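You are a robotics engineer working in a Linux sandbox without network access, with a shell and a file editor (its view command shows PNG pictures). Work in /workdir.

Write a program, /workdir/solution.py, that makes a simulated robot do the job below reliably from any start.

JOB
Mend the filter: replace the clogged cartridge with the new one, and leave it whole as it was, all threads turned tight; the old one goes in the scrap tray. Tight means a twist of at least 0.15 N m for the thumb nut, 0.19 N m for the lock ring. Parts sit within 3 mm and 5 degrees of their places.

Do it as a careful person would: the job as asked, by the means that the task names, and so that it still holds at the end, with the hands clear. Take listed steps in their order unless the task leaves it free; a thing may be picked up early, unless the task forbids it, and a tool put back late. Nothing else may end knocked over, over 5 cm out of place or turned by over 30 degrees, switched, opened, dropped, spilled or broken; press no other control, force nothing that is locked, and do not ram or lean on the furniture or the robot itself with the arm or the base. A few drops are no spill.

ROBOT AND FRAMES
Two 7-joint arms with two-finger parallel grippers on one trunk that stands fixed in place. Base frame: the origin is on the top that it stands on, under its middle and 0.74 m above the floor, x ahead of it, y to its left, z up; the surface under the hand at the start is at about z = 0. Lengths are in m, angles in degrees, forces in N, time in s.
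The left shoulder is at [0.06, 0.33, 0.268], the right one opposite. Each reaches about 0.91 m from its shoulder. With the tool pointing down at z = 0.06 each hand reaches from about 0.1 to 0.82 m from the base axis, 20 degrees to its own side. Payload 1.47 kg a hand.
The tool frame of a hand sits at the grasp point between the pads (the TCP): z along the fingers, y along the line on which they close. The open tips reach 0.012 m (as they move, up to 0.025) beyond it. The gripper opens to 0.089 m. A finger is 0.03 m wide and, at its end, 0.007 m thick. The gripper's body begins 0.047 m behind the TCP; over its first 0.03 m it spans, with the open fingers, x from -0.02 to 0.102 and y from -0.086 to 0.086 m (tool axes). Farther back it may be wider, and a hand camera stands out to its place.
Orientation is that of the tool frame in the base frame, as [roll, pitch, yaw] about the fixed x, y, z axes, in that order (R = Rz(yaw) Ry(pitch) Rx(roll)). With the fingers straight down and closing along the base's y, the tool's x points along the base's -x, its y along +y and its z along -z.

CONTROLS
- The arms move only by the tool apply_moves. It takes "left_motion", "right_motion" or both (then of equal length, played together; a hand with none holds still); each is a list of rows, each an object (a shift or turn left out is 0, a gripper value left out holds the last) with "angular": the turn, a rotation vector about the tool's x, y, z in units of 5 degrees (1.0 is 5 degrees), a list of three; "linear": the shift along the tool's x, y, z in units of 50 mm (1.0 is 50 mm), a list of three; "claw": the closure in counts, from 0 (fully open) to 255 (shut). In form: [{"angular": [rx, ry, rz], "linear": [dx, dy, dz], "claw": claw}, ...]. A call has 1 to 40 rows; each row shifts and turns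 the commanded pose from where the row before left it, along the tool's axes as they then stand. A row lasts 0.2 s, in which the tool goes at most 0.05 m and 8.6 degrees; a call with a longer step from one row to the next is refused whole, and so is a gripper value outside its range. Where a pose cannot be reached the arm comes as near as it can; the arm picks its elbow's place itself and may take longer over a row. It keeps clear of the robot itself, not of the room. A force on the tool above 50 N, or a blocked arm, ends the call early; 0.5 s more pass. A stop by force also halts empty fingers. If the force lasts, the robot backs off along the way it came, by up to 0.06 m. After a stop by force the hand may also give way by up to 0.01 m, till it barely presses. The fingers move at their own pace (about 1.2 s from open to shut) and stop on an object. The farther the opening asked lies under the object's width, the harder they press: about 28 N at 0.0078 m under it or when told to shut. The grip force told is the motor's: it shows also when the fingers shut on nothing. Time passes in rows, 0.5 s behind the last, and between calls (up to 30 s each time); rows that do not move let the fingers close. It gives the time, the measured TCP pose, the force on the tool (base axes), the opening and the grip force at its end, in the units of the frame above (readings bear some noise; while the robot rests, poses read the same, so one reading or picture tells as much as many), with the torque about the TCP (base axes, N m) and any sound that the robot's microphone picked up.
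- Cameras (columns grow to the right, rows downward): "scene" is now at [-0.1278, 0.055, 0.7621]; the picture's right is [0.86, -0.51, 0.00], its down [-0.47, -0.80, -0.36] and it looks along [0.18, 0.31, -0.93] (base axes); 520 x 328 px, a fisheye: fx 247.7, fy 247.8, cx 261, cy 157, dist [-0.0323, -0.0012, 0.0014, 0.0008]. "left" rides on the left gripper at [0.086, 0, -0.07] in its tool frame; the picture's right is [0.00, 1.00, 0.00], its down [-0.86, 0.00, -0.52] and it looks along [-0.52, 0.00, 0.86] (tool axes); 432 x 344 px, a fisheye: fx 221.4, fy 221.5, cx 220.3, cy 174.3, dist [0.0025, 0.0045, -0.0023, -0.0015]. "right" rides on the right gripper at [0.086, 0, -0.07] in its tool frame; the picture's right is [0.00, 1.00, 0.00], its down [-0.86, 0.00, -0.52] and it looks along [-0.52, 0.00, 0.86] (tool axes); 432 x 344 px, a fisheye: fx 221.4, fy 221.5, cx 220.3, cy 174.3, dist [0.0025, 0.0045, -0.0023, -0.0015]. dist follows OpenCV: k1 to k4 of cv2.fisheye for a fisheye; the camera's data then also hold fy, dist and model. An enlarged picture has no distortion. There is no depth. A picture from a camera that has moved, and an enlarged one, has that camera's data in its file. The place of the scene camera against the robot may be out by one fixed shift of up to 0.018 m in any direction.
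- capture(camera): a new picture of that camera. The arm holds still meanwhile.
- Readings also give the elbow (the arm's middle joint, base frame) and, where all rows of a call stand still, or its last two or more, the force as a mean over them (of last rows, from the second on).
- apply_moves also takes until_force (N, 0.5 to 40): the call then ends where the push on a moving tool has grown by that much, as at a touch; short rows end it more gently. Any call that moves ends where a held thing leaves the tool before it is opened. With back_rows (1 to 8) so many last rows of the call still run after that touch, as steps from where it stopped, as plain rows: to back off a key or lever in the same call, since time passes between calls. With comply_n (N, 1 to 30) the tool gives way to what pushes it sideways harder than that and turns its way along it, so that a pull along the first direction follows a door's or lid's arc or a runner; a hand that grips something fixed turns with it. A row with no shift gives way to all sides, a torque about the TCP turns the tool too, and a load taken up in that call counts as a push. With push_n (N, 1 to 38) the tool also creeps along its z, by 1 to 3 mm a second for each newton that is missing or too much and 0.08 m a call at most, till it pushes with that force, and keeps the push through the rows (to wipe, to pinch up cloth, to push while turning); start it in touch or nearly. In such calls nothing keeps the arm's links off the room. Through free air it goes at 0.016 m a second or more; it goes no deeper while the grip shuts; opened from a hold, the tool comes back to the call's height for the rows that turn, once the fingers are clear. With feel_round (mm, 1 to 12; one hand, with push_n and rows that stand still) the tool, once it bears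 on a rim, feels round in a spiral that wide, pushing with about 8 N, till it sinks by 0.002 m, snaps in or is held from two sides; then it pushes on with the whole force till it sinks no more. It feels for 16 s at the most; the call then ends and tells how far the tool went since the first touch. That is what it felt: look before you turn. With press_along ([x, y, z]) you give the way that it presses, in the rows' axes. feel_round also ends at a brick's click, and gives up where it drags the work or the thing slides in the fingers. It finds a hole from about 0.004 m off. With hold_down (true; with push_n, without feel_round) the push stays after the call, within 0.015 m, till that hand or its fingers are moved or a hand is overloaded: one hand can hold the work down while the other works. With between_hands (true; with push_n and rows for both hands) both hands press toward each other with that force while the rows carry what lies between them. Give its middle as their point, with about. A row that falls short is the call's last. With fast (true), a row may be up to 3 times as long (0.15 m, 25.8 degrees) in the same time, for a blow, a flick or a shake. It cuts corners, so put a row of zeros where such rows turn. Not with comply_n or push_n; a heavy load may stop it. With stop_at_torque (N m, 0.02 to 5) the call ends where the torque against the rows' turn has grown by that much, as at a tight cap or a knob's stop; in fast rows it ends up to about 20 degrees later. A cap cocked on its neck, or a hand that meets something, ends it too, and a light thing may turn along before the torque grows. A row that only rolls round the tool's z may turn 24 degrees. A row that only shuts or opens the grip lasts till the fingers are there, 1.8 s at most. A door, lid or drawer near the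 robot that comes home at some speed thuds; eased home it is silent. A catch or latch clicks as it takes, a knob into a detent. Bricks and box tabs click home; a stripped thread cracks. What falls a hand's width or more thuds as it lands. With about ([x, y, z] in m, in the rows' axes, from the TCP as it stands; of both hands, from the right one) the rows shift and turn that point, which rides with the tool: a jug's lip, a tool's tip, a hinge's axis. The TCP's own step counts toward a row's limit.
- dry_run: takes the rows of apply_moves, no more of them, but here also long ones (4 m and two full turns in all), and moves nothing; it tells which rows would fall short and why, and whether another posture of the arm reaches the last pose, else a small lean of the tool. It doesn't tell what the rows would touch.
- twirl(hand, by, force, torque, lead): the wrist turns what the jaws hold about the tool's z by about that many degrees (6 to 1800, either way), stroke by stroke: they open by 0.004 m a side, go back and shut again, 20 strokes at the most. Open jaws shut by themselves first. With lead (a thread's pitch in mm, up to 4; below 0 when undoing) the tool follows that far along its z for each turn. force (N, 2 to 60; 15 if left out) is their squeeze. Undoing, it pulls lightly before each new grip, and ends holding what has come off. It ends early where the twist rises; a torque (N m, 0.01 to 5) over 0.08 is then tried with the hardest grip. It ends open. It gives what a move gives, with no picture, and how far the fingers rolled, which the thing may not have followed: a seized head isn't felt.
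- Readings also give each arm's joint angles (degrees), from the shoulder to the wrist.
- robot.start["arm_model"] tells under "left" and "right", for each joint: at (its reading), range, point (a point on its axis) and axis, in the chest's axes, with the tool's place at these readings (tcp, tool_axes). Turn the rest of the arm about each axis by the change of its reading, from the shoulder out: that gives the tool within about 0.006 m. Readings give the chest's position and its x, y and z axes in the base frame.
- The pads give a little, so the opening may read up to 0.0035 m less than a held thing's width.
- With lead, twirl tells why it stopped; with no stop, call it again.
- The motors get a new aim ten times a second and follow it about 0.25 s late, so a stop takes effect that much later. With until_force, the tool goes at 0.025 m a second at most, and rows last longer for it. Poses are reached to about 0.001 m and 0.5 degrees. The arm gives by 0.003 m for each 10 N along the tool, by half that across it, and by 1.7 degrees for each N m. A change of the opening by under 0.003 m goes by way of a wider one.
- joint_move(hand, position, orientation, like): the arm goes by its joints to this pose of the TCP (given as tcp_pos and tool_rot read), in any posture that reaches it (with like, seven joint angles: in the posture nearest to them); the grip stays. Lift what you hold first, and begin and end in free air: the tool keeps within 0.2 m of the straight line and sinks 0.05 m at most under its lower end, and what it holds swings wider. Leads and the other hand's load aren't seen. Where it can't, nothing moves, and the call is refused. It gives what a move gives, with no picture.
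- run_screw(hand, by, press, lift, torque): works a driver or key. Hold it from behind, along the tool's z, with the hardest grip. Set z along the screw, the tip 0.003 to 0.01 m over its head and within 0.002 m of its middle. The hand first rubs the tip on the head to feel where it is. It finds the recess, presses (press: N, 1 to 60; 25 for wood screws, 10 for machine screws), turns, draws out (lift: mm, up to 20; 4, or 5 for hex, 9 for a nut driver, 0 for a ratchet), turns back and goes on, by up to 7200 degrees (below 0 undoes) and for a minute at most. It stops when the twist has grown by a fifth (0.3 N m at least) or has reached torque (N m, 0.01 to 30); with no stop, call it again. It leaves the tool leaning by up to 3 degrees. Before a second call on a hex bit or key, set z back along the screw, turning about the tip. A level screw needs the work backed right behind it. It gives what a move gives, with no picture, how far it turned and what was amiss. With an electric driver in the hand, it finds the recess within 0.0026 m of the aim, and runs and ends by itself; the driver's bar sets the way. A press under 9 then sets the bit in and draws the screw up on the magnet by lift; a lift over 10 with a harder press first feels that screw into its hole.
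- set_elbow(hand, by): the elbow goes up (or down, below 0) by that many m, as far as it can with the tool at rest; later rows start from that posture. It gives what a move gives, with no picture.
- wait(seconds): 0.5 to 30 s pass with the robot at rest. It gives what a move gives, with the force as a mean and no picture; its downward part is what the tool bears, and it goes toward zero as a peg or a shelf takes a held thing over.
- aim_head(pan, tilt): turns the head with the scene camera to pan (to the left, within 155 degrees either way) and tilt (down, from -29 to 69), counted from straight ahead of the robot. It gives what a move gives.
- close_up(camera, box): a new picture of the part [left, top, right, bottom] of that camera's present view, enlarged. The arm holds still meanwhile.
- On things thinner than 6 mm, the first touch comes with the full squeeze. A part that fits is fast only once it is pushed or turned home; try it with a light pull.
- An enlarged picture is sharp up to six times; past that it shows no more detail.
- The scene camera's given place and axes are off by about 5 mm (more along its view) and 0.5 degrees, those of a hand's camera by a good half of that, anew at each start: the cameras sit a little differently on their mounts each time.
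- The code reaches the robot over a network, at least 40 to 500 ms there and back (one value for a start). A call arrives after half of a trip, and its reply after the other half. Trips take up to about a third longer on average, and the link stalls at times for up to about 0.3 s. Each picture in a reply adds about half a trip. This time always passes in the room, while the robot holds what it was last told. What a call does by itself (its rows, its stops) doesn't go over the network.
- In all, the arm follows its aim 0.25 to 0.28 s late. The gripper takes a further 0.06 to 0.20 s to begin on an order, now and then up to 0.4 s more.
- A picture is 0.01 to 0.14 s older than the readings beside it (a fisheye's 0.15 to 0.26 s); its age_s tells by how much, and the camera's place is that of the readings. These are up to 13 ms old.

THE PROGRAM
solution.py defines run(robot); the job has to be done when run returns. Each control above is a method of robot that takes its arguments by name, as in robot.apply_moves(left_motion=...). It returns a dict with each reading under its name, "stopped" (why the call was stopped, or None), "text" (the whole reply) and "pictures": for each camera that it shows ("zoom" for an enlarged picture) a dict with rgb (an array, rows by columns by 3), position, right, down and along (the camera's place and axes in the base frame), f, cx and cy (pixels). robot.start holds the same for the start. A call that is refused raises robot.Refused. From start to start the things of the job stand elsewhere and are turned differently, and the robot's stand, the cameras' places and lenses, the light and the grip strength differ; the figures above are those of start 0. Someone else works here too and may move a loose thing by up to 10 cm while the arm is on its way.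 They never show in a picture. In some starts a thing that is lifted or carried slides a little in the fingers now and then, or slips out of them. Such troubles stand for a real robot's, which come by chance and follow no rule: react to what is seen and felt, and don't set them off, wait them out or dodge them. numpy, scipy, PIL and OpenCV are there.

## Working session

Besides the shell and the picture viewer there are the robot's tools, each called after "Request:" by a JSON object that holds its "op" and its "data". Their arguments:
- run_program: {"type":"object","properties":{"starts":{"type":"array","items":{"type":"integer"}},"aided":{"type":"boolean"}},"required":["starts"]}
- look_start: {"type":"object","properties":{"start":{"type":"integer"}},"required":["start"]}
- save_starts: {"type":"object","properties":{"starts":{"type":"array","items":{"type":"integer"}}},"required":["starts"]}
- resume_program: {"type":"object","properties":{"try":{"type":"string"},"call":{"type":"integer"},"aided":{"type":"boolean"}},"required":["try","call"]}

Start 0 reads:
t: 0.0
left_tcp_pos: [0.3673, 0.4878, 0.347]
left_tool_rot: [180.0, 0.0, 180.0]
left_ft_force: [-0.4, 0.1, -0.4]
left_wrist_torque: [-0.02, -0.01, 0.01]
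left_gripper_width: 0.0887
left_gripper_force: 0.0
left_joint angles: [-37.8, -26.0, 8.1, 122.0, 3.6, 83.7, 149.1]
left_elbow: [0.0025, 0.2767, 0.5524]
right_tcp_pos: [0.3912, 0.01, 0.3809]
right_tool_rot: [-180.0, 0.0, 180.0]
right_ft_force: [0.7, -0.9, -0.5]
right_wrist_torque: [0.03, 0.04, 0.0]
right_gripper_width: 0.0888
right_gripper_force: 0.1
right_joint angles: [40.8, 0.3, 4.9, 91.5, 0.0, 88.2, -134.3]
right_elbow: [0.1005, -0.2906, 0.5608]
chest position: [-0.0002, -0.0, 0.2677]
chest axes: [[1.0, 0.0, 0.0], [0.0, 1.0, 0.0], [0.0, 0.0, 1.0]]
head pan, tilt: [59.7, 68.8]
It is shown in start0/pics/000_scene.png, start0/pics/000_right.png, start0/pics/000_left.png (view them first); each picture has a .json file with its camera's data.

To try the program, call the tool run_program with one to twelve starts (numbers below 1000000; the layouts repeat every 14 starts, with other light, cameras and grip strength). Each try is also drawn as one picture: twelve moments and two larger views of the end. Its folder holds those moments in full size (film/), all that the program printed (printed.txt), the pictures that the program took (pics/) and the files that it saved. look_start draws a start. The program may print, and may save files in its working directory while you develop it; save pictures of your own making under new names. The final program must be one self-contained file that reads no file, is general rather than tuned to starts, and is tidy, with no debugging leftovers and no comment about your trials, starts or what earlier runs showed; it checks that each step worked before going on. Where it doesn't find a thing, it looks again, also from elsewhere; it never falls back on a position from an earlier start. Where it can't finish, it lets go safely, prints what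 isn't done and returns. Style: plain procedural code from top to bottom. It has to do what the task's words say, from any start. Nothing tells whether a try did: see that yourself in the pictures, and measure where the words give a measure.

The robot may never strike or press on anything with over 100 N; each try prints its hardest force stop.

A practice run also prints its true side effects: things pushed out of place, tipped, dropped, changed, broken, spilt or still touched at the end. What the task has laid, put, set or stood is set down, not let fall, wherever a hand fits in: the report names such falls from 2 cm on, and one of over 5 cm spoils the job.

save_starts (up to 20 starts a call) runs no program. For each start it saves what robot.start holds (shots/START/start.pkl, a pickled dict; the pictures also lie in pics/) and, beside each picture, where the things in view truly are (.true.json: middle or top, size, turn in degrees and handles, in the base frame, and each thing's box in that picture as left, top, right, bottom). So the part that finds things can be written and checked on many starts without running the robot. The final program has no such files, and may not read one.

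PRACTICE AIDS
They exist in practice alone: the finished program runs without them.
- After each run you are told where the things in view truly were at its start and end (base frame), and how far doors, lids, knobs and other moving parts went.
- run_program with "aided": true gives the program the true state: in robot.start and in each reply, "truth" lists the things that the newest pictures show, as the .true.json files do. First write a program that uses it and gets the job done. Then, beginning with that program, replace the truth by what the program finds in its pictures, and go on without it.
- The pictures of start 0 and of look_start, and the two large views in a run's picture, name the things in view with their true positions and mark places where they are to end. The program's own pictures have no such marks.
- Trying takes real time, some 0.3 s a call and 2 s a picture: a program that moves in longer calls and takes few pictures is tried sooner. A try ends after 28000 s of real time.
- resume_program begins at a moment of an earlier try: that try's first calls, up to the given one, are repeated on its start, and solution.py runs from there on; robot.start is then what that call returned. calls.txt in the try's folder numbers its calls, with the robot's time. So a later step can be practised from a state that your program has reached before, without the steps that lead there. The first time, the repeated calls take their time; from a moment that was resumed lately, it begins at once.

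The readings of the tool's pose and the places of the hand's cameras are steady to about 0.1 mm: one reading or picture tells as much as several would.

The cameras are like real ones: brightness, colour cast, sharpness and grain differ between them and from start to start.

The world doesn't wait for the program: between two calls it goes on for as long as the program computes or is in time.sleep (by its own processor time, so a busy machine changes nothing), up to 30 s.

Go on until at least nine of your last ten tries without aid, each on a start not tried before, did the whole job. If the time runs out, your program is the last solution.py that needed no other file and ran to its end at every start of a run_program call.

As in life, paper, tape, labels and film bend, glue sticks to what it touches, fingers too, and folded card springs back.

```bash
cd /workdir; ls -laR . | head -50; cat start0/pics/*.json; nproc; free -g; python3 -V; pip list 2>/dev/null
```

```text
.:
total 16
drwxr-xr-x  4 agent agent 4096 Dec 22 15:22 .
drwxr-xr-x 22 root  root  4096 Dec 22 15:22 ..
drwxr-xr-x  2 agent agent 4096 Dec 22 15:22 pics
drwxr-xr-x  3 agent agent 4096 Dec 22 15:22 start0

./pics:
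total 8
drwxr-xr-x 2 agent agent 4096 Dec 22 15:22 .
drwxr-xr-x 4 agent agent 4096 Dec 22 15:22 ..

./start0:
total 12
drwxr-xr-x 3 agent agent 4096 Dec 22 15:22 .
drwxr-xr-x 4 agent agent 4096 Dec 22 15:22 ..
drwxr-xr-x 2 agent agent 4096 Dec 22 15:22 pics

./start0/pics:
total 616
drwxr-xr-x 2 agent agent   4096 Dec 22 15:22 .
drwxr-xr-x 3 agent agent   4096 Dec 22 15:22 ..
-rw-r--r-- 1 agent agent    274 Jan  1  1970 000_left.json
-rw-r--r-- 1 agent agent 178656 Jan  1  1970 000_left.png
-rw-r--r-- 1 agent agent    264 Jan  1  1970 000_right.json
-rw-r--r-- 1 agent agent 206786 Jan  1  1970 000_right.png
-rw-r--r-- 1 agent agent    273 Jan  1  1970 000_scene.json
-rw-r--r-- 1 agent agent 219604 Jan  1  1970 000_scene.png
{"position": [0.2808, 0.4881, 0.4164], "right": [0.0003, 1.0, -0.0002], "down": [0.8561, -0.0002, 0.5168], "along": [0.5168, -0.0003, -0.8561], "f": 221.4, "cx": 220.3, "cy": 174.3, "fy": 221.5, "dist": [0.0025, 0.0045, -0.0023, -0.0015], "model": "fisheye", "age_s": 0.198}{"position": [0.3046, 0.01, 0.45], "right": [0.0002, 1.0, 0.0], "down": [0.856, -0.0002, 0.5171], "along": [0.5171, -0.0001, -0.856], "f": 221.4, "cx": 220.3, "cy": 174.3, "fy": 221.5, "dist": [0.0025, 0.0045, -0.0023, -0.0015], "model": "fisheye", "age_s": 0.195}{"position": [-0.1278, 0.055, 0.7621], "right": [0.8631, -0.5051, 0.0], "down": [-0.4708, -0.8044, -0.3624], "along": [0.183, 0.3127, -0.932], "f": 247.7, "cx": 261.0, "cy": 157.0, "fy": 247.8, "dist": [-0.0323, -0.0012, 0.0014, 0.0008], "model": "fisheye", "age_s": 0.224}2
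               total        used        free      shared  buff/cache   available
Mem:               3           0           3           0           0           3
Swap:              0           0           0
Python 3.13.15
```

View /workdir/start0/pics/000_scene.png

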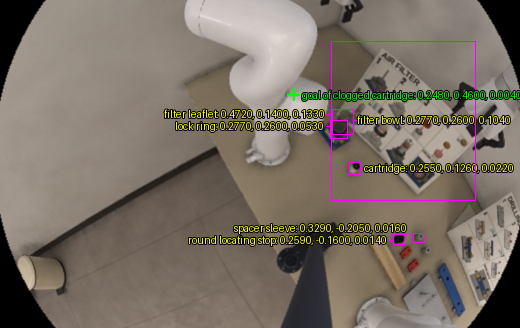

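View /workdir/start0/pics/000_right.png

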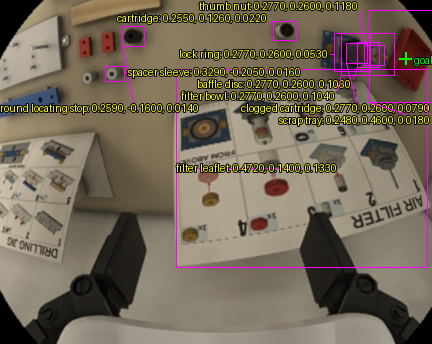

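View /workdir/start0/pics/000_left.png

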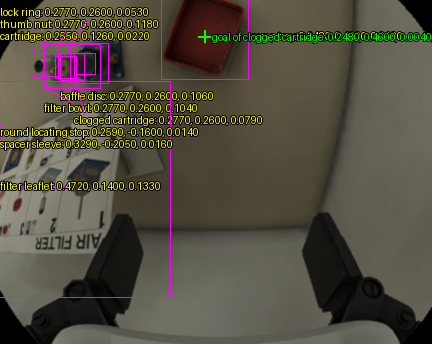

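Request:
{"op": "save_starts", "data": {"starts": [0,1,2,3,4,5,6,7,8,9,10,11,12,13]}}

```text
shots/0: start.pkl, pics/000_scene.true.json, pics/000_right.true.json, pics/000_left.true.json
shots/1: start.pkl, pics/000_scene.true.json, pics/000_right.true.json, pics/000_left.true.json
shots/2: start.pkl, pics/000_scene.true.json, pics/000_right.true.json, pics/000_left.true.json
shots/3: start.pkl, pics/000_scene.true.json, pics/000_right.true.json, pics/000_left.true.json
shots/4: start.pkl, pics/000_scene.true.json, pics/000_right.true.json, pics/000_left.true.json
shots/5: start.pkl, pics/000_scene.true.json, pics/000_right.true.json, pics/000_left.true.json
shots/6: start.pkl, pics/000_scene.true.json, pics/000_right.true.json, pics/000_left.true.json
shots/7: start.pkl, pics/000_scene.true.json, pics/000_right.true.json, pics/000_left.true.json
shots/8: start.pkl, pics/000_scene.true.json, pics/000_right.true.json, pics/000_left.true.json
shots/9: start.pkl, pics/000_scene.true.json, pics/000_right.true.json, pics/000_left.true.json
shots/10: start.pkl, pics/000_scene.true.json, pics/000_right.true.json, pics/000_left.true.json
shots/11: start.pkl, pics/000_scene.true.json, pics/000_right.true.json, pics/000_left.true.json
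shots/12: start.pkl, pics/000_scene.true.json, pics/000_right.true.json, pics/000_left.true.json
shots/13: start.pkl, pics/000_scene.true.json, pics/000_right.true.json, pics/000_left.true.json
```

```bash
cd /workdir; ls shots/0 shots/0/pics; cat shots/0/pics/000_right.true.json; echo; python3 -c "
import pickle
s=pickle.load(open('shots/0/start.pkl','rb'))
for k,v in s.items():
    if k=='pictures':
        for c,p in v.items(): print(c,{a:(b if a!='rgb' else b.shape) for a,b in p.items()})
    else: print(k,repr(v))
"
```

```text
shots/0:
pics
start.pkl

shots/0/pics:
000_left.json
000_left.png
000_left.true.json
000_right.json
000_right.png
000_right.true.json
000_scene.json
000_scene.png
000_scene.true.json
{"time_s": 0.0, "things": [{"name": "cartridge", "centre": [0.255, 0.126, 0.022], "size": [0.026, 0.026, 0.044], "yaw": -27.0, "tilt": 0, "foot_top_z": [0.0, 0.044], "box": [273, 21, 296, 40]}, {"name": "baffle disc", "centre": [0.277, 0.26, 0.106], "size": [0.032, 0.032, 0.01], "yaw": -90.0, "tilt": 0, "foot_top_z": [0.101, 0.111], "box": [357, 42, 379, 67]}, {"name": "filter bowl", "centre": [0.277, 0.26, 0.104], "size": [0.047, 0.047, 0.103], "yaw": -90.0, "tilt": 0, "foot_top_z": [0.052, 0.155], "box": [341, 33, 394, 75]}, {"name": "thumb nut", "centre": [0.277, 0.26, 0.118], "size": [0.025, 0.025, 0.015], "yaw": -90.0, "tilt": 0, "foot_top_z": [0.111, 0.126], "box": [364, 45, 384, 65]}, {"name": "lock ring", "centre": [0.277, 0.26, 0.053], "size": [0.057, 0.057, 0.017], "yaw": -90.0, "tilt": 0, "foot_top_z": [0.044, 0.061], "box": [334, 33, 370, 71]}, {"name": "clogged cartridge", "centre": [0.277, 0.26, 0.079], "size": [0.026, 0.026, 0.044], "yaw": -90.0, "tilt": 0, "foot_top_z": [0.057, 0.101], "box": [346, 43, 367, 63]}, {"name": "scrap tray", "top": [0.248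, 0.46, 0.004], "size": [0.12, 0.09], "yaw": 159.0}, {"name": "filter leaflet", "centre": [0.472, 0.14, 0.133], "size": [0.42, 0.193, 0.265], "yaw": -77.0, "tilt": 0, "foot_top_z": [0.0, 0.265], "box": [176, 69, 427, 267]}, {"name": "scrap tray", "centre": [0.248, 0.46, 0.018], "size": [0.13, 0.1, 0.035], "yaw": 159.0, "tilt": 0, "foot_top_z": [0.0, 0.035], "box": [369, 10, 444, 102]}, {"name": "round locating stop", "centre": [0.259, -0.16, 0.014], "size": [0.03, 0.03, 0.027], "yaw": -90.0, "tilt": 0, "foot_top_z": [0.0, 0.027], "box": [122, 26, 144, 46]}, {"name": "spacer sleeve", "centre": [0.329, -0.205, 0.016], "size": [0.024, 0.024, 0.032], "yaw": -90.0, "tilt": 0, "foot_top_z": [0.0, 0.032], "box": [105, 66, 124, 81]}]}
stopped None
text 't: 0.0\nleft_tcp_pos: [0.3673, 0.4878, 0.347]\nleft_tool_rot: [180.0, 0.0, 180.0]\nleft_ft_force: [-0.4, 0.1, -0.4]\nleft_wrist_torque: [-0.02, -0.01, 0.01]\nleft_gripper_width: 0.0887\nleft_gripper_force: 0.0\nleft_joint angles: [-37.8, -26.0, 8.1, 122.0, 3.6, 83.7, 149.1]\nleft_elbow: [0.0025, 0.2767, 0.5524]\nright_tcp_pos: [0.3912, 0.01, 0.3809]\nright_tool_rot: [-180.0, 0.0, 180.0]\nright_ft_force: [0.7, -0.9, -0.5]\nright_wrist_torque: [0.03, 0.04, 0.0]\nright_gripper_width: 0.0888\nright_gripper_force: 0.1\nright_joint angles: [40.8, 0.3, 4.9, 91.5, 0.0, 88.2, -134.3]\nright_elbow: [0.1005, -0.2906, 0.5608]\nchest position: [-0.0002, -0.0, 0.2677]\nchest axes: [[1.0, 0.0, 0.0], [0.0, 1.0, 0.0], [0.0, 0.0, 1.0]]\nhead pan, tilt: [59.7, 68.8]'
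t 0.0
left_tcp_pos [0.3673, 0.4878, 0.347]
left_tool_rot [180.0, 0.0, 180.0]
left_ft_force [-0.4, 0.1, -0.4]
left_wrist_torque [-0.02, -0.01, 0.01]
left_gripper_width 0.0887
left_gripper_force 0.0
left_joint angles [-37.8, -26.0, 8.1, 122.0, 3.6, 83.7, 149.1]
left_elbow [0.0025, 0.2767, 0.5524]
right_tcp_pos [0.3912, 0.01, 0.3809]
right_tool_rot [-180.0, 0.0, 180.0]
right_ft_force [0.7, -0.9, -0.5]
right_wrist_torque [0.03, 0.04, 0.0]
right_gripper_width 0.0888
right_gripper_force 0.1
right_joint angles [40.8, 0.3, 4.9, 91.5, 0.0, 88.2, -134.3]
right_elbow [0.1005, -0.2906, 0.5608]
chest position [-0.0002, -0.0, 0.2677]
chest axes [[1.0, 0.0, 0.0], [0.0, 1.0, 0.0], [0.0, 0.0, 1.0]]
head pan, tilt [59.7, 68.8]
scene {'position': array([-0.1278,  0.055 ,  0.7621]), 'right': array([ 0.8631, -0.5051,  0.    ]), 'down': array([-0.4708, -0.8044, -0.3624]), 'along': array([ 0.183 ,  0.3127, -0.932 ]), 'f': 247.7, 'cx': 261.0, 'cy': 157.0, 'fy': 247.8, 'dist': array([-0.0323, -0.0012,  0.0014,  0.0008]), 'model': 'fisheye', 'age_s': 0.224, 'rgb': (328, 520, 3)}
right {'position': array([0.3046, 0.01  , 0.45  ]), 'right': array([2.e-04, 1.e+00, 0.e+00]), 'down': array([ 8.560e-01, -2.000e-04,  5.171e-01]), 'along': array([ 5.171e-01, -1.000e-04, -8.560e-01]), 'f': 221.4, 'cx': 220.3, 'cy': 174.3, 'fy': 221.5, 'dist': array([ 0.0025,  0.0045, -0.0023, -0.0015]), 'model': 'fisheye', 'age_s': 0.195, 'rgb': (344, 432, 3)}
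left {'position': array([0.2808, 0.4881, 0.4164]), 'right': array([ 3.e-04,  1.e+00, -2.e-04]), 'down': array([ 8.561e-01, -2.000e-04,  5.168e-01]), 'along': array([ 5.168e-01, -3.000e-04, -8.561e-01]), 'f': 221.4, 'cx': 220.3, 'cy': 174.3, 'fy': 221.5, 'dist': array([ 0.0025,  0.0045, -0.0023, -0.0015]), 'model': 'fisheye', 'age_s': 0.198, 'rgb': (344, 432, 3)}
arm_model {'left': {'at': [-37.77, -25.97, 8.12, 122.01, 3.57, 83.74, 149.14], 'range': [[-175.0, 175.0], [-116.0, 118.0], [-175.0, 175.0], [-3.0, 181.0], [-175.0, 175.0], [-95.0, 178.0], [-175.0, 175.0]], 'point': [[0.06, 0.33, 0.0], [0.06, 0.33, 0.0], [-0.0414, 0.2514, 0.2635], [0.0001, 0.2742, 0.2862], [0.3021, 0.449, 0.3258], [0.3021, 0.449, 0.3258], [0.3673, 0.488, 0.2287]], 'axis': [[0.0, 0.0, -1.0], [-0.6125, 0.7905, 0.0], [0.3461, 0.2682, -0.8991], [-0.5061, 0.8603, 0.0618], [-0.8533, -0.5098, 0.1091], [-0.5129, 0.8585, -0.0001], [0.0, 0.0001, 1.0]], 'slides': [False, False, False, False, False, False, False], 'tcp': [0.3673, 0.4879, 0.0789], 'tool_axes': [[-1.0, 0.0, 0.0], [0.0, 1.0, -0.0001], [0.0, -0.0001, -1.0]]}, 'right': {'at': [40.82, 0.3, 4.91, 91.48, -0.03, 88.22, -134.26], 'range': [[-175.0, 175.0], [-116.0, 118.0], [-175.0, 175.0], [-3.0, 181.0], [-175.0, 175.0], [-95.0, 178.0], [-175.0, 175.0]], 'point': [[0.06, -0.33, 0.0], [0.06, -0.33, 0.0], [0.0612, -0.329, 0.293], [0.0978, -0.2914, 0.2928], [0.3384, -0.0445, 0.3596], [0.3384, -0.0445, 0.3596], [0.3915, 0.0099, 0.2626]], 'axis': [[0.0, 0.0, 1.0], [-0.6537, 0.7567, 0.0], [0.0039, 0.0034, 1.0], [-0.7161, 0.698, 0.0004], [0.6976, 0.7158, -0.031], [-0.7162, 0.6979, -0.0001], [0.0001, 0.0, -1.0]], 'slides': [False, False, False, False, False, False, False], 'tcp': [0.3915, 0.0099, 0.1128], 'tool_axes': [[-1.0, 0.0, -0.0001], [0.0, 1.0, 0.0], [0.0001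, 0.0, -1.0]]}}
```

```bash
cd /workdir; cat > summ.py <<'E'
import json,pickle,sys
for i in range(14):
    d={}
    for c in ['scene','left','right']:
        for t in json.load(open(f'shots/{i}/pics/000_{c}.true.json'))['things']:
            k=t['name']+('_top' if 'top' in t else '')
            d.setdefault(k,[t,[]])[1].append(c[0])
    s=pickle.load(open(f'shots/{i}/start.pkl','rb'))
    print('==',i,s['left_tcp_pos'],s['left_tool_rot'],s['right_tcp_pos'],s['right_tool_rot'],s['head pan, tilt'],s['chest position'])
    for k,(t,c) in sorted(d.items()):
        print('   ',k,t.get('centre',t.get('top')),t['size'],t['yaw'],t.get('foot_top_z'),''.join(c))
E
python3 summ.py
python3 -c "
from PIL import Image
for a in range(0,14,4):
    im=Image.new('RGB',(520+432*2,344*4))
    for j,i in enumerate(range(a,min(a+4,14))):
        im.paste(Image.open(f'shots/{i}/pics/000_scene.png'),(0,344*j))
        im.paste(Image.open(f'shots/{i}/pics/000_left.png'),(520,344*j))
        im.paste(Image.open(f'shots/{i}/pics/000_right.png'),(952,344*j))
    im.save(f'pics/m{a}.png')
"
```

```text
== 0 [0.3673, 0.4878, 0.347] [180.0, 0.0, 180.0] [0.3912, 0.01, 0.3809] [-180.0, 0.0, 180.0] [59.7, 68.8] [-0.0002, -0.0, 0.2677]
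    baffle disc [0.277, 0.26, 0.106] [0.032, 0.032, 0.01] -90.0 [0.101, 0.111] slr
    cartridge [0.255, 0.126, 0.022] [0.026, 0.026, 0.044] -27.0 [0.0, 0.044] slr
    clogged cartridge [0.277, 0.26, 0.079] [0.026, 0.026, 0.044] -90.0 [0.057, 0.101] slr
    filter bowl [0.277, 0.26, 0.104] [0.047, 0.047, 0.103] -90.0 [0.052, 0.155] slr
    filter leaflet [0.472, 0.14, 0.133] [0.42, 0.193, 0.265] -77.0 [0.0, 0.265] slr
    lock ring [0.277, 0.26, 0.053] [0.057, 0.057, 0.017] -90.0 [0.044, 0.061] slr
    round locating stop [0.259, -0.16, 0.014] [0.03, 0.03, 0.027] -90.0 [0.0, 0.027] slr
    scrap tray [0.248, 0.46, 0.018] [0.13, 0.1, 0.035] 159.0 [0.0, 0.035] slr
    scrap tray_top [0.248, 0.46, 0.004] [0.12, 0.09] 159.0 None slr
    spacer sleeve [0.329, -0.205, 0.016] [0.024, 0.024, 0.032] -90.0 [0.0, 0.032] slr
    thumb nut [0.277, 0.26, 0.118] [0.025, 0.025, 0.015] -90.0 [0.111, 0.126] slr
== 1 [0.4389, 0.4632, 0.3817] [180.0, 0.0, 180.0] [0.3193, 0.0251, 0.3781] [180.0, 0.0, 180.0] [15.8, 42.1] [-0.0001, -0.0001, 0.268]
    baffle disc [0.277, 0.26, 0.106] [0.032, 0.032, 0.01] -90.0 [0.101, 0.111] slr
    cartridge [0.205, 0.36, 0.022] [0.026, 0.026, 0.044] 71.0 [0.0, 0.044] slr
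    clogged cartridge [0.277, 0.26, 0.079] [0.026, 0.026, 0.044] -90.0 [0.057, 0.101] slr
    filter bowl [0.277, 0.26, 0.104] [0.047, 0.047, 0.103] -90.0 [0.052, 0.155] slr
    filter leaflet [0.458, 0.377, 0.133] [0.42, 0.193, 0.265] -79.0 [0.0, 0.265] slr
    lock ring [0.277, 0.26, 0.053] [0.057, 0.057, 0.017] -90.0 [0.044, 0.061] slr
    rest pad [0.261, -0.219, 0.006] [0.026, 0.042, 0.012] -90.0 [0.0, 0.012] slr
    round locating stop [0.259, -0.16, 0.014] [0.03, 0.03, 0.027] -90.0 [0.0, 0.027] slr
    scrap tray_top [0.148, 0.493, 0.004] [0.12, 0.09] -103.0 None slr
    spacer sleeve [0.329, -0.205, 0.016] [0.024, 0.024, 0.032] -90.0 [0.0, 0.032] slr
    thumb nut [0.277, 0.26, 0.118] [0.025, 0.025, 0.015] -90.0 [0.111, 0.126] slr
== 2 [0.4093, 0.4311, 0.3555] [-180.0, 0.0, 179.9] [0.4622, 0.0231, 0.3485] [180.0, 0.0, -180.0] [56.3, 40.9] [-0.0, 0.0001, 0.268]
    baffle disc [0.277, 0.16, 0.106] [0.032, 0.032, 0.01] -90.0 [0.101, 0.111] slr
    cartridge [0.144, 0.222, 0.022] [0.026, 0.026, 0.044] -176.0 [0.0, 0.044] slr
    clogged cartridge [0.277, 0.16, 0.079] [0.026, 0.026, 0.044] -90.0 [0.057, 0.101] slr
    filter bowl [0.277, 0.16, 0.104] [0.047, 0.047, 0.103] -90.0 [0.052, 0.155] slr
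    filter leaflet [0.538, 0.159, 0.133] [0.42, 0.193, 0.265] -85.0 [0.0, 0.265] slr
    lock ring [0.277, 0.16, 0.053] [0.057, 0.057, 0.017] -90.0 [0.044, 0.061] slr
    scrap tray [0.273, 0.338, 0.018] [0.13, 0.1, 0.035] 97.0 [0.0, 0.035] slr
    scrap tray_top [0.273, 0.338, 0.004] [0.12, 0.09] 97.0 None slr
    thumb nut [0.277, 0.16, 0.118] [0.025, 0.025, 0.015] -90.0 [0.111, 0.126] slr
== 3 [0.389, 0.4864, 0.338] [180.0, 0.0, 180.0] [0.3171, 0.0447, 0.4392] [-180.0, 0.0, 180.0] [25.2, 49.2] [-0.0001, -0.0001, 0.268]
    baffle disc [0.277, 0.26, 0.106] [0.032, 0.032, 0.01] -90.0 [0.101, 0.111] slr
    cartridge [0.344, 0.337, 0.022] [0.026, 0.026, 0.044] 122.0 [0.0, 0.044] slr
    clogged cartridge [0.277, 0.26, 0.079] [0.026, 0.026, 0.044] -90.0 [0.057, 0.101] slr
    filter bowl [0.277, 0.26, 0.104] [0.047, 0.047, 0.103] -90.0 [0.052, 0.155] slr
    filter leaflet [0.537, 0.297, 0.133] [0.42, 0.193, 0.265] -95.0 [0.0, 0.265] slr
    lock ring [0.277, 0.26, 0.053] [0.057, 0.057, 0.017] -90.0 [0.044, 0.061] slr
    scrap tray [0.215, 0.421, 0.018] [0.13, 0.1, 0.035] 172.0 [0.0, 0.035] slr
    scrap tray_top [0.215, 0.421, 0.004] [0.12, 0.09] 172.0 None slr
    thumb nut [0.277, 0.26, 0.118] [0.025, 0.025, 0.015] -90.0 [0.111, 0.126] slr
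== 4 [0.4106, 0.4531, 0.3328] [180.0, 0.0, -180.0] [0.3186, 0.0329, 0.3985] [-180.0, 0.0, 179.9] [20.8, 55.5] [-0.0, 0.0001, 0.2681]
    baffle disc [0.277, 0.26, 0.106] [0.032, 0.032, 0.01] -90.0 [0.101, 0.111] slr
    cartridge [0.27, 0.149, 0.022] [0.026, 0.026, 0.044] -174.0 [0.0, 0.044] slr
    clogged cartridge [0.277, 0.26, 0.079] [0.026, 0.026, 0.044] -90.0 [0.057, 0.101] slr
    filter bowl [0.277, 0.26, 0.104] [0.047, 0.047, 0.103] -90.0 [0.052, 0.155] slr
    filter leaflet [0.503, 0.229, 0.133] [0.42, 0.193, 0.265] -103.0 [0.0, 0.265] slr
    lock ring [0.277, 0.26, 0.053] [0.057, 0.057, 0.017] -90.0 [0.044, 0.061] slr
    round locating stop [0.259, -0.16, 0.014] [0.03, 0.03, 0.027] -90.0 [0.0, 0.027] slr
    scrap tray [0.182, 0.441, 0.018] [0.13, 0.1, 0.035] -68.0 [0.0, 0.035] slr
    scrap tray_top [0.182, 0.441, 0.004] [0.12, 0.09] -68.0 None slr
    thumb nut [0.277, 0.26, 0.118] [0.025, 0.025, 0.015] -90.0 [0.111, 0.126] slr
== 5 [0.3592, 0.5305, 0.3557] [-180.0, 0.0, -180.0] [0.3918, 0.0029, 0.3829] [180.0, 0.0, 180.0] [9.0, 60.0] [0.0001, -0.0, 0.2679]
    baffle disc [0.277, 0.16, 0.106] [0.032, 0.032, 0.01] -90.0 [0.101, 0.111] slr
    cartridge [0.1, 0.19, 0.022] [0.026, 0.026, 0.044] -37.0 [0.0, 0.044] slr
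    clogged cartridge [0.277, 0.16, 0.079] [0.026, 0.026, 0.044] -90.0 [0.057, 0.101] slr
    filter bowl [0.277, 0.16, 0.104] [0.047, 0.047, 0.103] -90.0 [0.052, 0.155] slr
    filter leaflet [0.541, 0.184, 0.133] [0.42, 0.193, 0.265] -76.0 [0.0, 0.265] slr
    lock ring [0.277, 0.16, 0.053] [0.057, 0.057, 0.017] -90.0 [0.044, 0.061] slr
    scrap tray [0.292, 0.319, 0.018] [0.13, 0.1, 0.035] 158.0 [0.0, 0.035] slr
    scrap tray_top [0.292, 0.319, 0.004] [0.12, 0.09] 158.0 None slr
    thumb nut [0.277, 0.16, 0.118] [0.025, 0.025, 0.015] -90.0 [0.111, 0.126] slr
== 6 [0.3681, 0.5245, 0.3584] [180.0, 0.0, -180.0] [0.387, 0.059, 0.3544] [180.0, 0.0, 180.0] [11.2, 57.7] [0.0001, 0.0001, 0.268]
    baffle disc [0.238, 0.059, 0.106] [0.032, 0.032, 0.01] -135.0 [0.101, 0.111] slr
    cartridge [0.134, 0.082, 0.022] [0.026, 0.026, 0.044] -13.0 [0.0, 0.044] slr
    clogged cartridge [0.238, 0.059, 0.079] [0.026, 0.026, 0.044] -135.0 [0.057, 0.101] slr
    filter bowl [0.238, 0.059, 0.104] [0.047, 0.047, 0.103] -135.0 [0.052, 0.155] slr
    filter leaflet [0.489, -0.013, 0.133] [0.42, 0.193, 0.265] -148.0 [0.0, 0.265] slr
    lock ring [0.238, 0.059, 0.053] [0.057, 0.057, 0.017] -135.0 [0.044, 0.061] slr
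    scrap tray [0.214, 0.282, 0.018] [0.13, 0.1, 0.035] 171.0 [0.0, 0.035] slr
    scrap tray_top [0.214, 0.282, 0.004] [0.12, 0.09] 171.0 None slr
    thumb nut [0.238, 0.059, 0.118] [0.025, 0.025, 0.015] -135.0 [0.111, 0.126] slr
== 7 [0.3554, 0.3992, 0.4131] [180.0, 0.0, -180.0] [0.3915, 0.0074, 0.3935] [180.0, 0.0, 180.0] [25.6, 68.8] [-0.0001, 0.0, 0.2681]
    baffle disc [0.277, 0.16, 0.106] [0.032, 0.032, 0.01] -90.0 [0.101, 0.111] slr
    cartridge [0.176, 0.235, 0.022] [0.026, 0.026, 0.044] 106.0 [0.0, 0.044] slr
    clogged cartridge [0.277, 0.16, 0.079] [0.026, 0.026, 0.044] -90.0 [0.057, 0.101] slr
    filter bowl [0.277, 0.16, 0.104] [0.047, 0.047, 0.103] -90.0 [0.052, 0.155] slr
    filter leaflet [0.521, 0.165, 0.133] [0.42, 0.193, 0.265] -70.0 [0.0, 0.265] slr
    lock ring [0.277, 0.16, 0.053] [0.057, 0.057, 0.017] -90.0 [0.044, 0.061] slr
    scrap tray [0.244, 0.387, 0.018] [0.13, 0.1, 0.035] -85.0 [0.0, 0.035] slr
    scrap tray_top [0.244, 0.387, 0.004] [0.12, 0.09] -85.0 None slr
    thumb nut [0.277, 0.16, 0.118] [0.025, 0.025, 0.015] -90.0 [0.111, 0.126] slr
== 8 [0.3961, 0.4138, 0.3988] [-180.0, 0.0, -180.0] [0.3172, 0.0464, 0.439] [-180.0, 0.0, 179.9] [35.3, 61.1] [0.0002, -0.0001, 0.268]
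    baffle disc [0.277, 0.11, 0.106] [0.032, 0.032, 0.01] -90.0 [0.101, 0.111] slr
    cartridge [0.264, 0.229, 0.022] [0.026, 0.026, 0.044] 44.0 [0.0, 0.044] slr
    clogged cartridge [0.277, 0.11, 0.079] [0.026, 0.026, 0.044] -90.0 [0.057, 0.101] slr
    filter bowl [0.277, 0.11, 0.104] [0.047, 0.047, 0.103] -90.0 [0.052, 0.155] slr
    filter leaflet [0.538, 0.196, 0.133] [0.42, 0.193, 0.265] -85.0 [0.0, 0.265] slr
    lock ring [0.277, 0.11, 0.053] [0.057, 0.057, 0.017] -90.0 [0.044, 0.061] slr
    scrap tray [0.264, 0.379, 0.018] [0.13, 0.1, 0.035] -86.0 [0.0, 0.035] slr
    scrap tray_top [0.264, 0.379, 0.004] [0.12, 0.09] -86.0 None slr
    thumb nut [0.277, 0.11, 0.118] [0.025, 0.025, 0.015] -90.0 [0.111, 0.126] slr
== 9 [0.3472, 0.3856, 0.3606] [180.0, 0.0, 180.0] [0.3871, 0.0597, 0.3412] [-180.0, 0.0, 179.9] [36.5, 63.3] [-0.0001, -0.0, 0.2682]
    baffle disc [0.277, 0.16, 0.106] [0.032, 0.032, 0.01] -90.0 [0.101, 0.111] slr
    cartridge [0.276, 0.045, 0.022] [0.026, 0.026, 0.044] 34.0 [0.0, 0.044] slr
    clogged cartridge [0.277, 0.16, 0.079] [0.026, 0.026, 0.044] -90.0 [0.057, 0.101] slr
    filter bowl [0.277, 0.16, 0.104] [0.047, 0.047, 0.103] -90.0 [0.052, 0.155] slr
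    filter leaflet [0.531, 0.101, 0.133] [0.42, 0.193, 0.265] -79.0 [0.0, 0.265] slr
    lock ring [0.277, 0.16, 0.053] [0.057, 0.057, 0.017] -90.0 [0.044, 0.061] slr
    scrap tray [0.219, 0.358, 0.018] [0.13, 0.1, 0.035] -150.0 [0.0, 0.035] slr
    scrap tray_top [0.219, 0.358, 0.004] [0.12, 0.09] -150.0 None slr
    thumb nut [0.277, 0.16, 0.118] [0.025, 0.025, 0.015] -90.0 [0.111, 0.126] slr
== 10 [0.3306, 0.3241, 0.3535] [-180.0, 0.0, 180.0] [0.3911, -0.0166, 0.4272] [180.0, 0.1, 179.9] [62.8, 68.8] [-0.0003, -0.0, 0.2679]
    baffle disc [0.238, 0.059, 0.106] [0.032, 0.032, 0.01] -135.0 [0.101, 0.111] slr
    cartridge [0.161, 0.01, 0.022] [0.026, 0.026, 0.044] 179.0 [0.0, 0.044] slr
    clogged cartridge [0.238, 0.059, 0.079] [0.026, 0.026, 0.044] -135.0 [0.057, 0.101] slr
    filter bowl [0.238, 0.059, 0.104] [0.047, 0.047, 0.103] -135.0 [0.052, 0.155] slr
    filter leaflet [0.469, -0.079, 0.133] [0.42, 0.193, 0.265] -132.0 [0.0, 0.265] slr
    lock ring [0.238, 0.059, 0.053] [0.057, 0.057, 0.017] -135.0 [0.044, 0.061] slr
    scrap tray [0.2, 0.208, 0.018] [0.13, 0.1, 0.035] 100.0 [0.0, 0.035] slr
    scrap tray_top [0.2, 0.208, 0.004] [0.12, 0.09] 100.0 None slr
    thumb nut [0.238, 0.059, 0.118] [0.025, 0.025, 0.015] -135.0 [0.111, 0.126] slr
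== 11 [0.351, 0.3015, 0.3391] [-180.0, 0.0, -180.0] [0.3901, 0.0323, 0.3586] [-180.0, 0.0, -180.0] [47.5, 59.9] [-0.0001, -0.0001, 0.2681]
    baffle disc [0.168, -0.012, 0.106] [0.032, 0.032, 0.01] -135.0 [0.101, 0.111] slr
    cartridge [0.086, 0.048, 0.022] [0.026, 0.026, 0.044] -67.0 [0.0, 0.044] slr
    clogged cartridge [0.168, -0.012, 0.079] [0.026, 0.026, 0.044] -135.0 [0.057, 0.101] slr
    filter bowl [0.168, -0.012, 0.104] [0.047, 0.047, 0.103] -135.0 [0.052, 0.155] slr
    filter leaflet [0.388, -0.059, 0.133] [0.42, 0.193, 0.265] -144.0 [0.0, 0.265] slr
    lock ring [0.168, -0.012, 0.053] [0.057, 0.057, 0.017] -135.0 [0.044, 0.061] slr
    scrap tray [0.243, 0.253, 0.018] [0.13, 0.1, 0.035] -106.0 [0.0, 0.035] slr
    scrap tray_top [0.243, 0.253, 0.004] [0.12, 0.09] -106.0 None slr
    thumb nut [0.168, -0.012, 0.118] [0.025, 0.025, 0.015] -135.0 [0.111, 0.126] slr
== 12 [0.3122, 0.3416, 0.4032] [-180.0, 0.0, 180.0] [0.3914, 0.0034, 0.382] [-180.0, 0.0, -180.0] [10.3, 43.6] [0.0, -0.0001, 0.268]
    baffle disc [0.238, 0.059, 0.106] [0.032, 0.032, 0.01] -135.0 [0.101, 0.111] slr
    cartridge [0.256, 0.262, 0.022] [0.026, 0.026, 0.044] 41.0 [0.0, 0.044] slr
    clogged cartridge [0.238, 0.059, 0.079] [0.026, 0.026, 0.044] -135.0 [0.057, 0.101] slr
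    filter bowl [0.238, 0.059, 0.104] [0.047, 0.047, 0.103] -135.0 [0.052, 0.155] slr
    filter leaflet [0.488, -0.014, 0.133] [0.42, 0.193, 0.265] -119.0 [0.0, 0.265] slr
    lock ring [0.238, 0.059, 0.053] [0.057, 0.057, 0.017] -135.0 [0.044, 0.061] slr
    scrap tray [0.402, 0.218, 0.018] [0.13, 0.1, 0.035] -130.0 [0.0, 0.035] slr
    scrap tray_top [0.402, 0.218, 0.004] [0.12, 0.09] -130.0 None slr
    thumb nut [0.238, 0.059, 0.118] [0.025, 0.025, 0.015] -135.0 [0.111, 0.126] slr
== 13 [0.336, 0.4151, 0.3461] [180.0, 0.0, -180.0] [0.3171, 0.0453, 0.4042] [-180.0, 0.0, 180.0] [14.9, 52.9] [0.0, 0.0, 0.2681]
    baffle disc [0.277, 0.16, 0.106] [0.032, 0.032, 0.01] -90.0 [0.101, 0.111] slr
    cartridge [0.208, 0.223, 0.022] [0.026, 0.026, 0.044] 69.0 [0.0, 0.044] slr
    clogged cartridge [0.277, 0.16, 0.079] [0.026, 0.026, 0.044] -90.0 [0.057, 0.101] slr
    filter bowl [0.277, 0.16, 0.104] [0.047, 0.047, 0.103] -90.0 [0.052, 0.155] slr
    filter leaflet [0.555, 0.086, 0.133] [0.42, 0.193, 0.265] -88.0 [0.0, 0.265] slr
    lock ring [0.277, 0.16, 0.053] [0.057, 0.057, 0.017] -90.0 [0.044, 0.061] slr
    scrap tray [0.324, 0.302, 0.018] [0.13, 0.1, 0.035] 118.0 [0.0, 0.035] slr
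    scrap tray_top [0.324, 0.302, 0.004] [0.12, 0.09] 118.0 None slr
    thumb nut [0.277, 0.16, 0.118] [0.025, 0.025, 0.015] -90.0 [0.111, 0.126] slr
```

View /workdir/pics/m0.png

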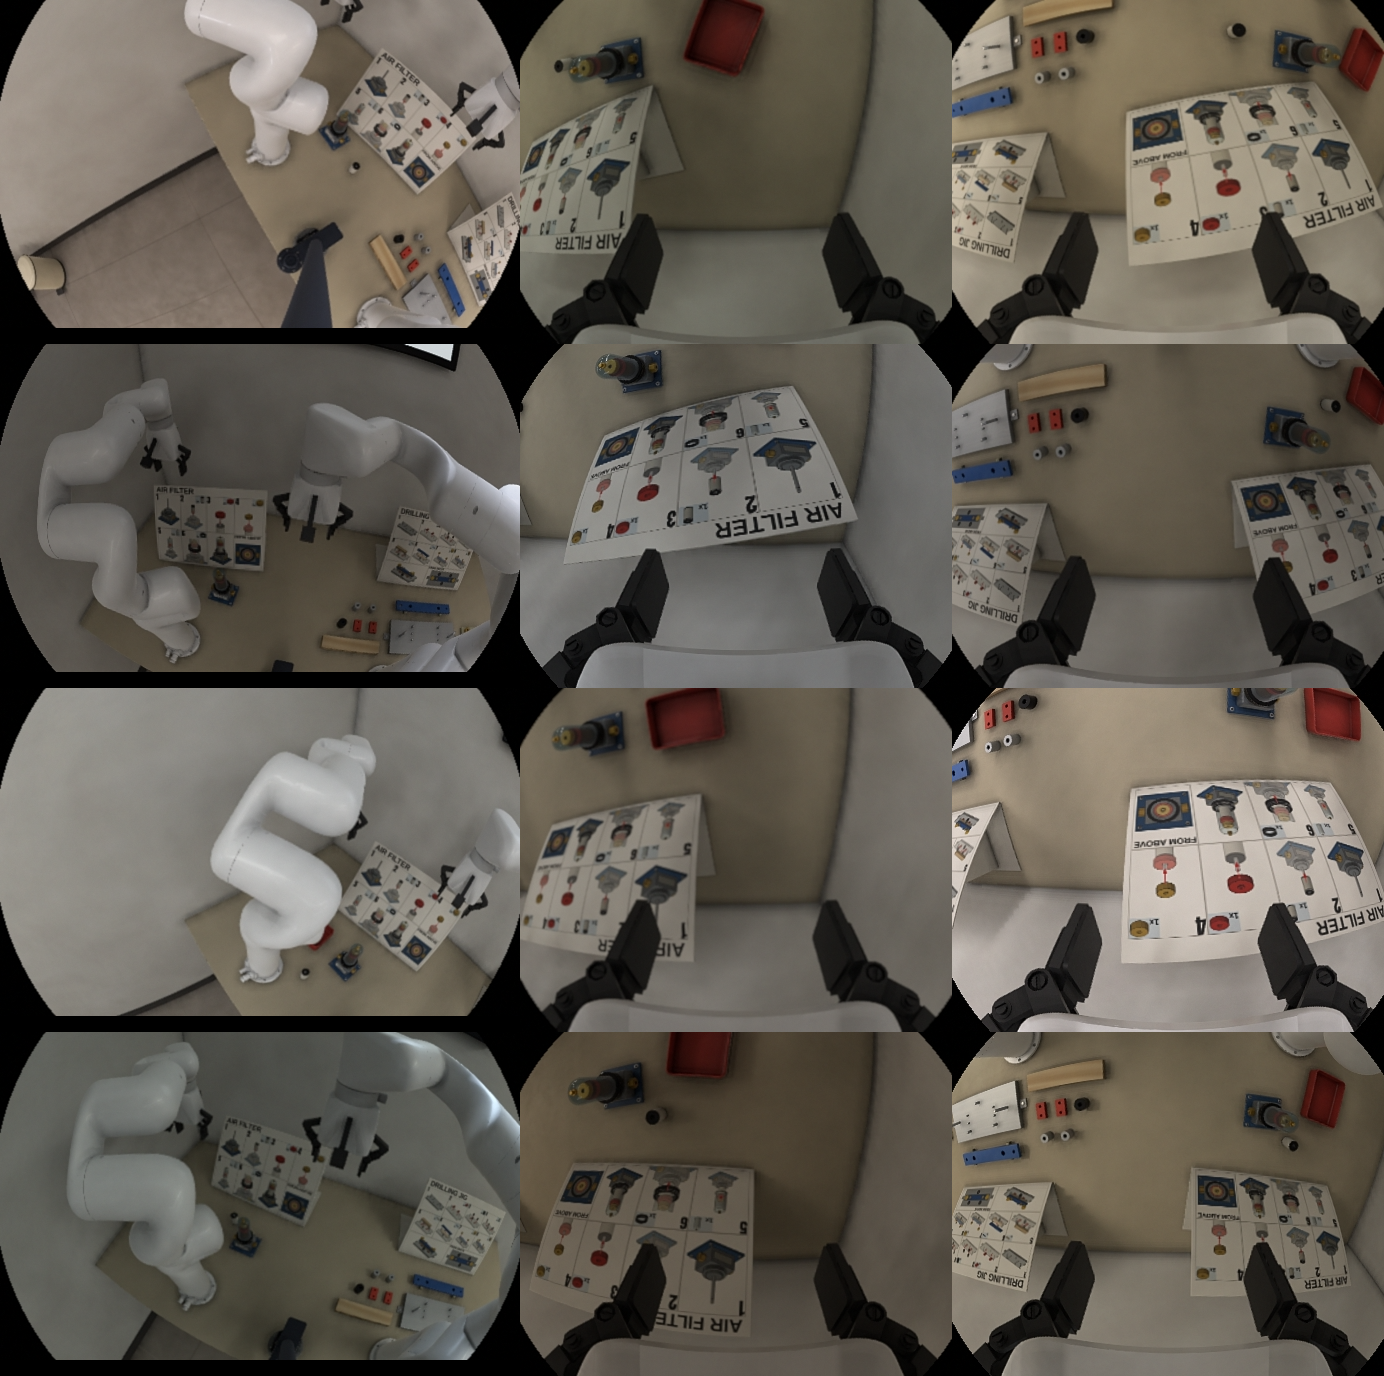

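View /workdir/pics/m8.png

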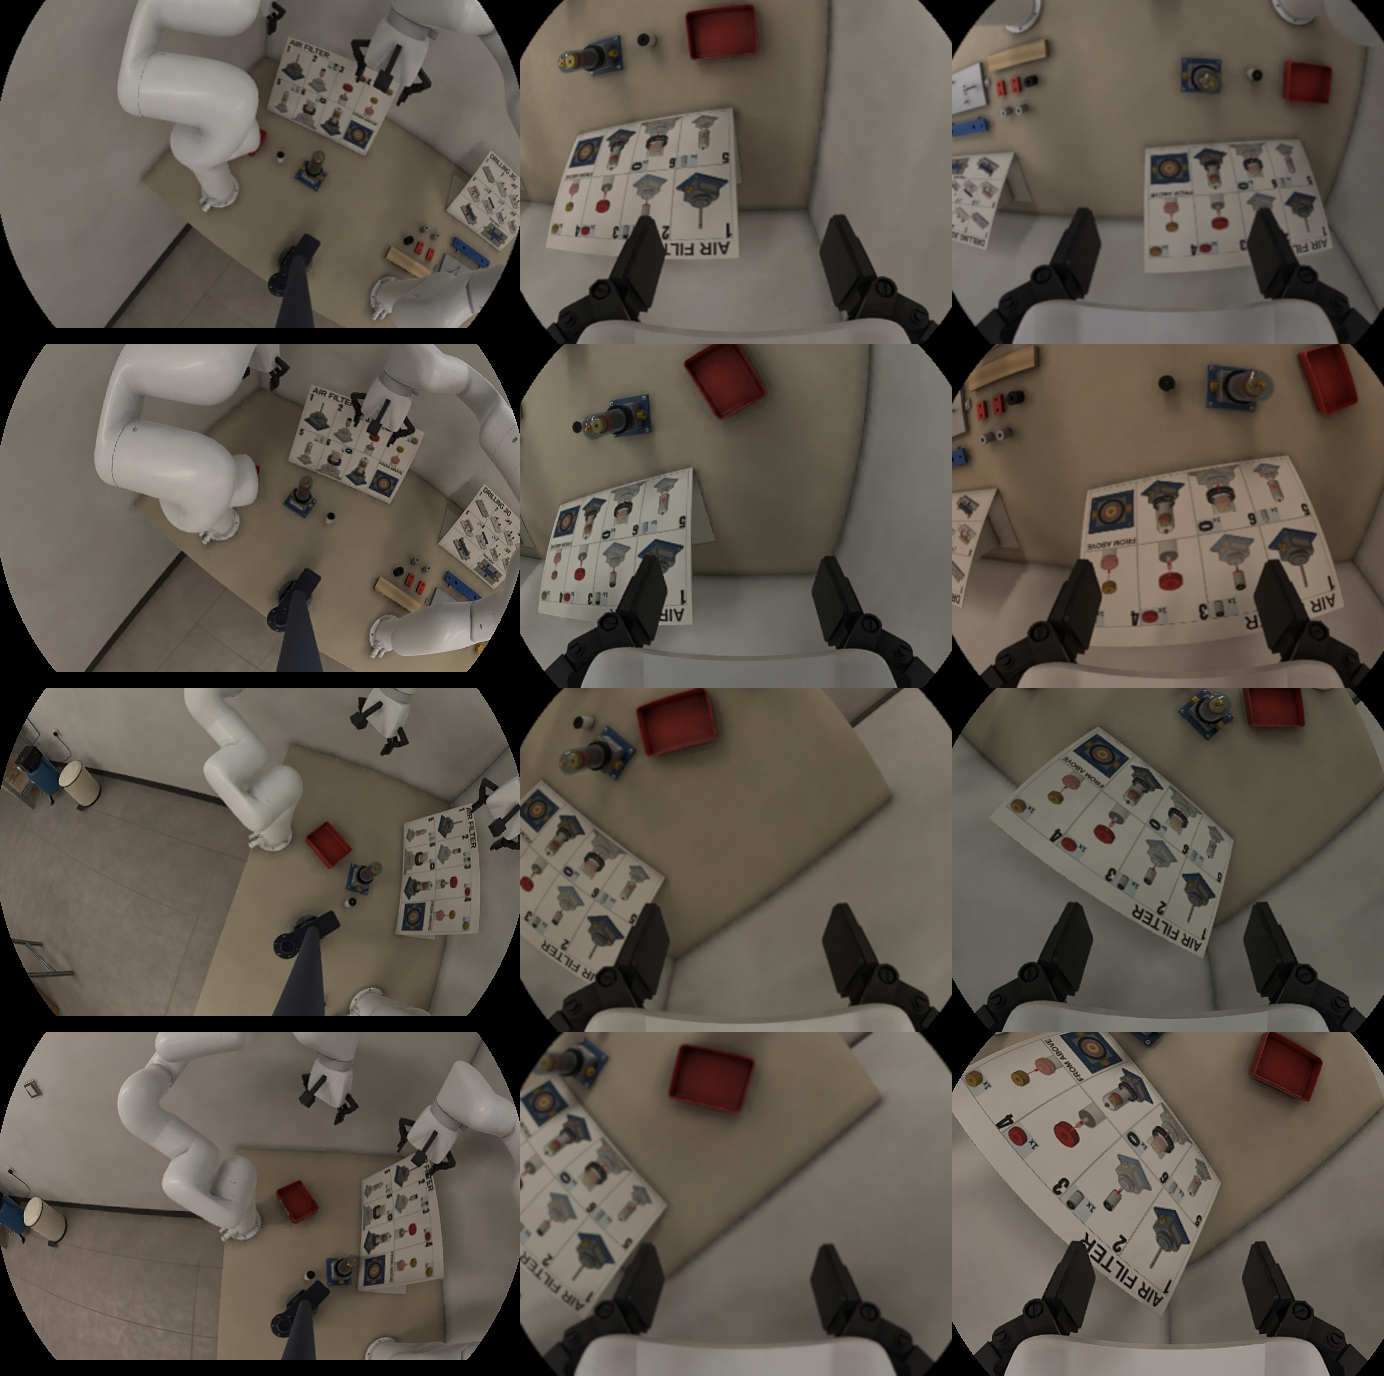

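```bash
cd /workdir; cat > solution.py <<'E'
import numpy as np, pickle
def run(robot):
    for i,b in enumerate([[170,85,300,185],[290,85,420,185],[170,180,300,280],[290,180,430,280]]):
        r=robot.close_up(camera='right',box=b)
        print(r['text'], {k:(v if k!='rgb' else v.shape) for k,v in r['pictures']['zoom'].items()})
    r=robot.close_up(camera='left',box=[20,10,120,80])
    r=robot.close_up(camera='scene',box=[290,245,380,305])
    print(r.keys(), r.get('truth'))
    print([a for a in dir(robot) if not a.startswith('_')])
E
```

```text
(no output)
```

Request:
{"op": "run_program", "data": {"starts": [2], "aided": true}}

```text
start 2: the program ran to its end; ended at 1 s after 6 calls; force stops 0; side effects: none; picture: runs/002_start2/film.png
truly, at the start (base frame, m): cartridge middle [0.144, 0.222, 0.022], turned -176.0 degrees; baffle disc middle [0.277, 0.16, 0.106], turned -90.0 degrees; filter bowl middle [0.277, 0.16, 0.104], turned -90.0 degrees; thumb nut middle [0.277, 0.16, 0.118], turned -90.0 degrees; lock ring middle [0.277, 0.16, 0.053], turned -90.0 degrees; clogged cartridge middle [0.277, 0.16, 0.079], turned -90.0 degrees; scrap tray top [0.273, 0.338, 0.004], turned 97.0 degrees; filter leaflet middle [0.538, 0.159, 0.133], turned -85.0 degrees; scrap tray middle [0.273, 0.338, 0.018], turned 97.0 degrees
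truly, at the end (base frame, m): cartridge middle [0.144, 0.222, 0.022], turned -176.0 degrees; baffle disc middle [0.277, 0.16, 0.106], turned -90.0 degrees; filter bowl middle [0.277, 0.16, 0.104], turned -90.0 degrees; thumb nut middle [0.277, 0.16, 0.118], turned -90.0 degrees; lock ring middle [0.277, 0.16, 0.053], turned -90.0 degrees; clogged cartridge middle [0.277, 0.16, 0.079], turned -90.0 degrees; scrap tray top [0.273, 0.338, 0.004], turned 97.0 degrees; filter leaflet middle [0.538, 0.159, 0.133], turned -85.0 degrees; scrap tray middle [0.273, 0.338, 0.018], turned 97.0 degrees
0.4176]), 'right': array([-4.e-04,  1.e+00,  8.e-04]), 'down': array([ 8.558e-01, -1.000e-04,  5.174e-01]), 'along': array([ 0.5174,  0.0009, -0.8558]), 'f': 670.9, 'cx': 164.0, 'cy': 348.7, 'age_s': 0.175, 'rgb': (432, 432, 3)}
1.86 times; it has an f, cx and cy of its own {'position': array([0.375 , 0.0236, 0.4176]), 'right': array([-6.e-04,  1.e+00,  9.e-04]), 'down': array([0.8558, 0.    , 0.5173]), 'along': array([ 0.5173,  0.0011, -0.8558]), 'f': 411.6, 'cx': -134.3, 'cy': 328.4, 'age_s': 0.181, 'rgb': (432, 432, 3)}
2.96 times; it has an f, cx and cy of its own {'position': array([0.375 , 0.0236, 0.4176]), 'right': array([-4.e-04,  1.e+00,  9.e-04]), 'down': array([ 8.559e-01, -1.000e-04,  5.172e-01]), 'along': array([ 0.5172,  0.0011, -0.8559]), 'f': 654.9, 'cx': 163.9, 'cy': 29.7, 'age_s': 0.188, 'rgb': (432, 432, 3)}
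1.55 times; it has an f, cx and cy of its own {'position': array([0.375 , 0.0236, 0.4176]), 'right': array([-3.e-04,  1.e+00,  1.e-03]), 'down': array([ 8.559e-01, -4.000e-04,  5.172e-01]), 'along': array([ 0.5172,  0.0011, -0.8559]), 'f': 343.2, 'cx': -112.0, 'cy': 74.2, 'age_s': 0.171, 'rgb': (432, 432, 3)}
dict_keys(['stopped', 'text', '4.21 times; it has an f, cx and cy of its own', 'truth', 'pictures']) [{'name': 'cartridge', 'centre': [0.144, 0.222, 0.022], 'size': [0.026, 0.026, 0.044], 'yaw': -176.0, 'tilt': 0, 'foot_top_z': [0.0, 0.044]}, {'name': 'baffle disc', 'centre': [0.277, 0.16, 0.106], 'size': [0.032, 0.032, 0.01], 'yaw': -90.0, 'tilt': 0, 'foot_top_z': [0.101, 0.111]}, {'name': 'filter bowl', 'centre': [0.277, 0.16, 0.104], 'size': [0.047, 0.047, 0.103], 'yaw': -90.0, 'tilt': 0, 'foot_top_z': [0.052, 0.155]}, {'name': 'thumb nut', 'centre': [0.277, 0.16, 0.118], 'size': [0.025, 0.025, 0.015], 'yaw': -90.0, 'tilt': 0, 'foot_top_z': [0.111, 0.126]}, {'name': 'lock ring', 'centre': [0.277, 0.16, 0.053], 'size': [0.057, 0.057, 0.017], 'yaw': -90.0, 'tilt': 0, 'foot_top_z': [0.044, 0.061]}, {'name': 'clogged cartridge', 'centre': [0.277, 0.16, 0.079], 'size': [0.026, 0.026, 0.044], 'yaw': -90.0, 'tilt': 0, 'foot_top_z': [0.057, 0.101]}, {'name': 'scrap tray', 'top': [0.273, 0.338, 0.004], 'size': [0.12, 0.09], 'yaw': 97.0}, {'name': 'filter leaflet', 'centre': [0.538, 0.159, 0.133], 'size': [0.42, 0.193, 0.265], 'yaw': -85.0, 'tilt': 0, 'foot_top_z': [0.0, 0.265]}, {'name': 'scrap tray', 'centre': [0.273, 0.338, 0.018], 'size': [0.13, 0.1, 0.035], 'yaw': 97.0, 'tilt': 0, 'foot_top_z': [0.0, 0.035]}]
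['Refused', 'start']
```

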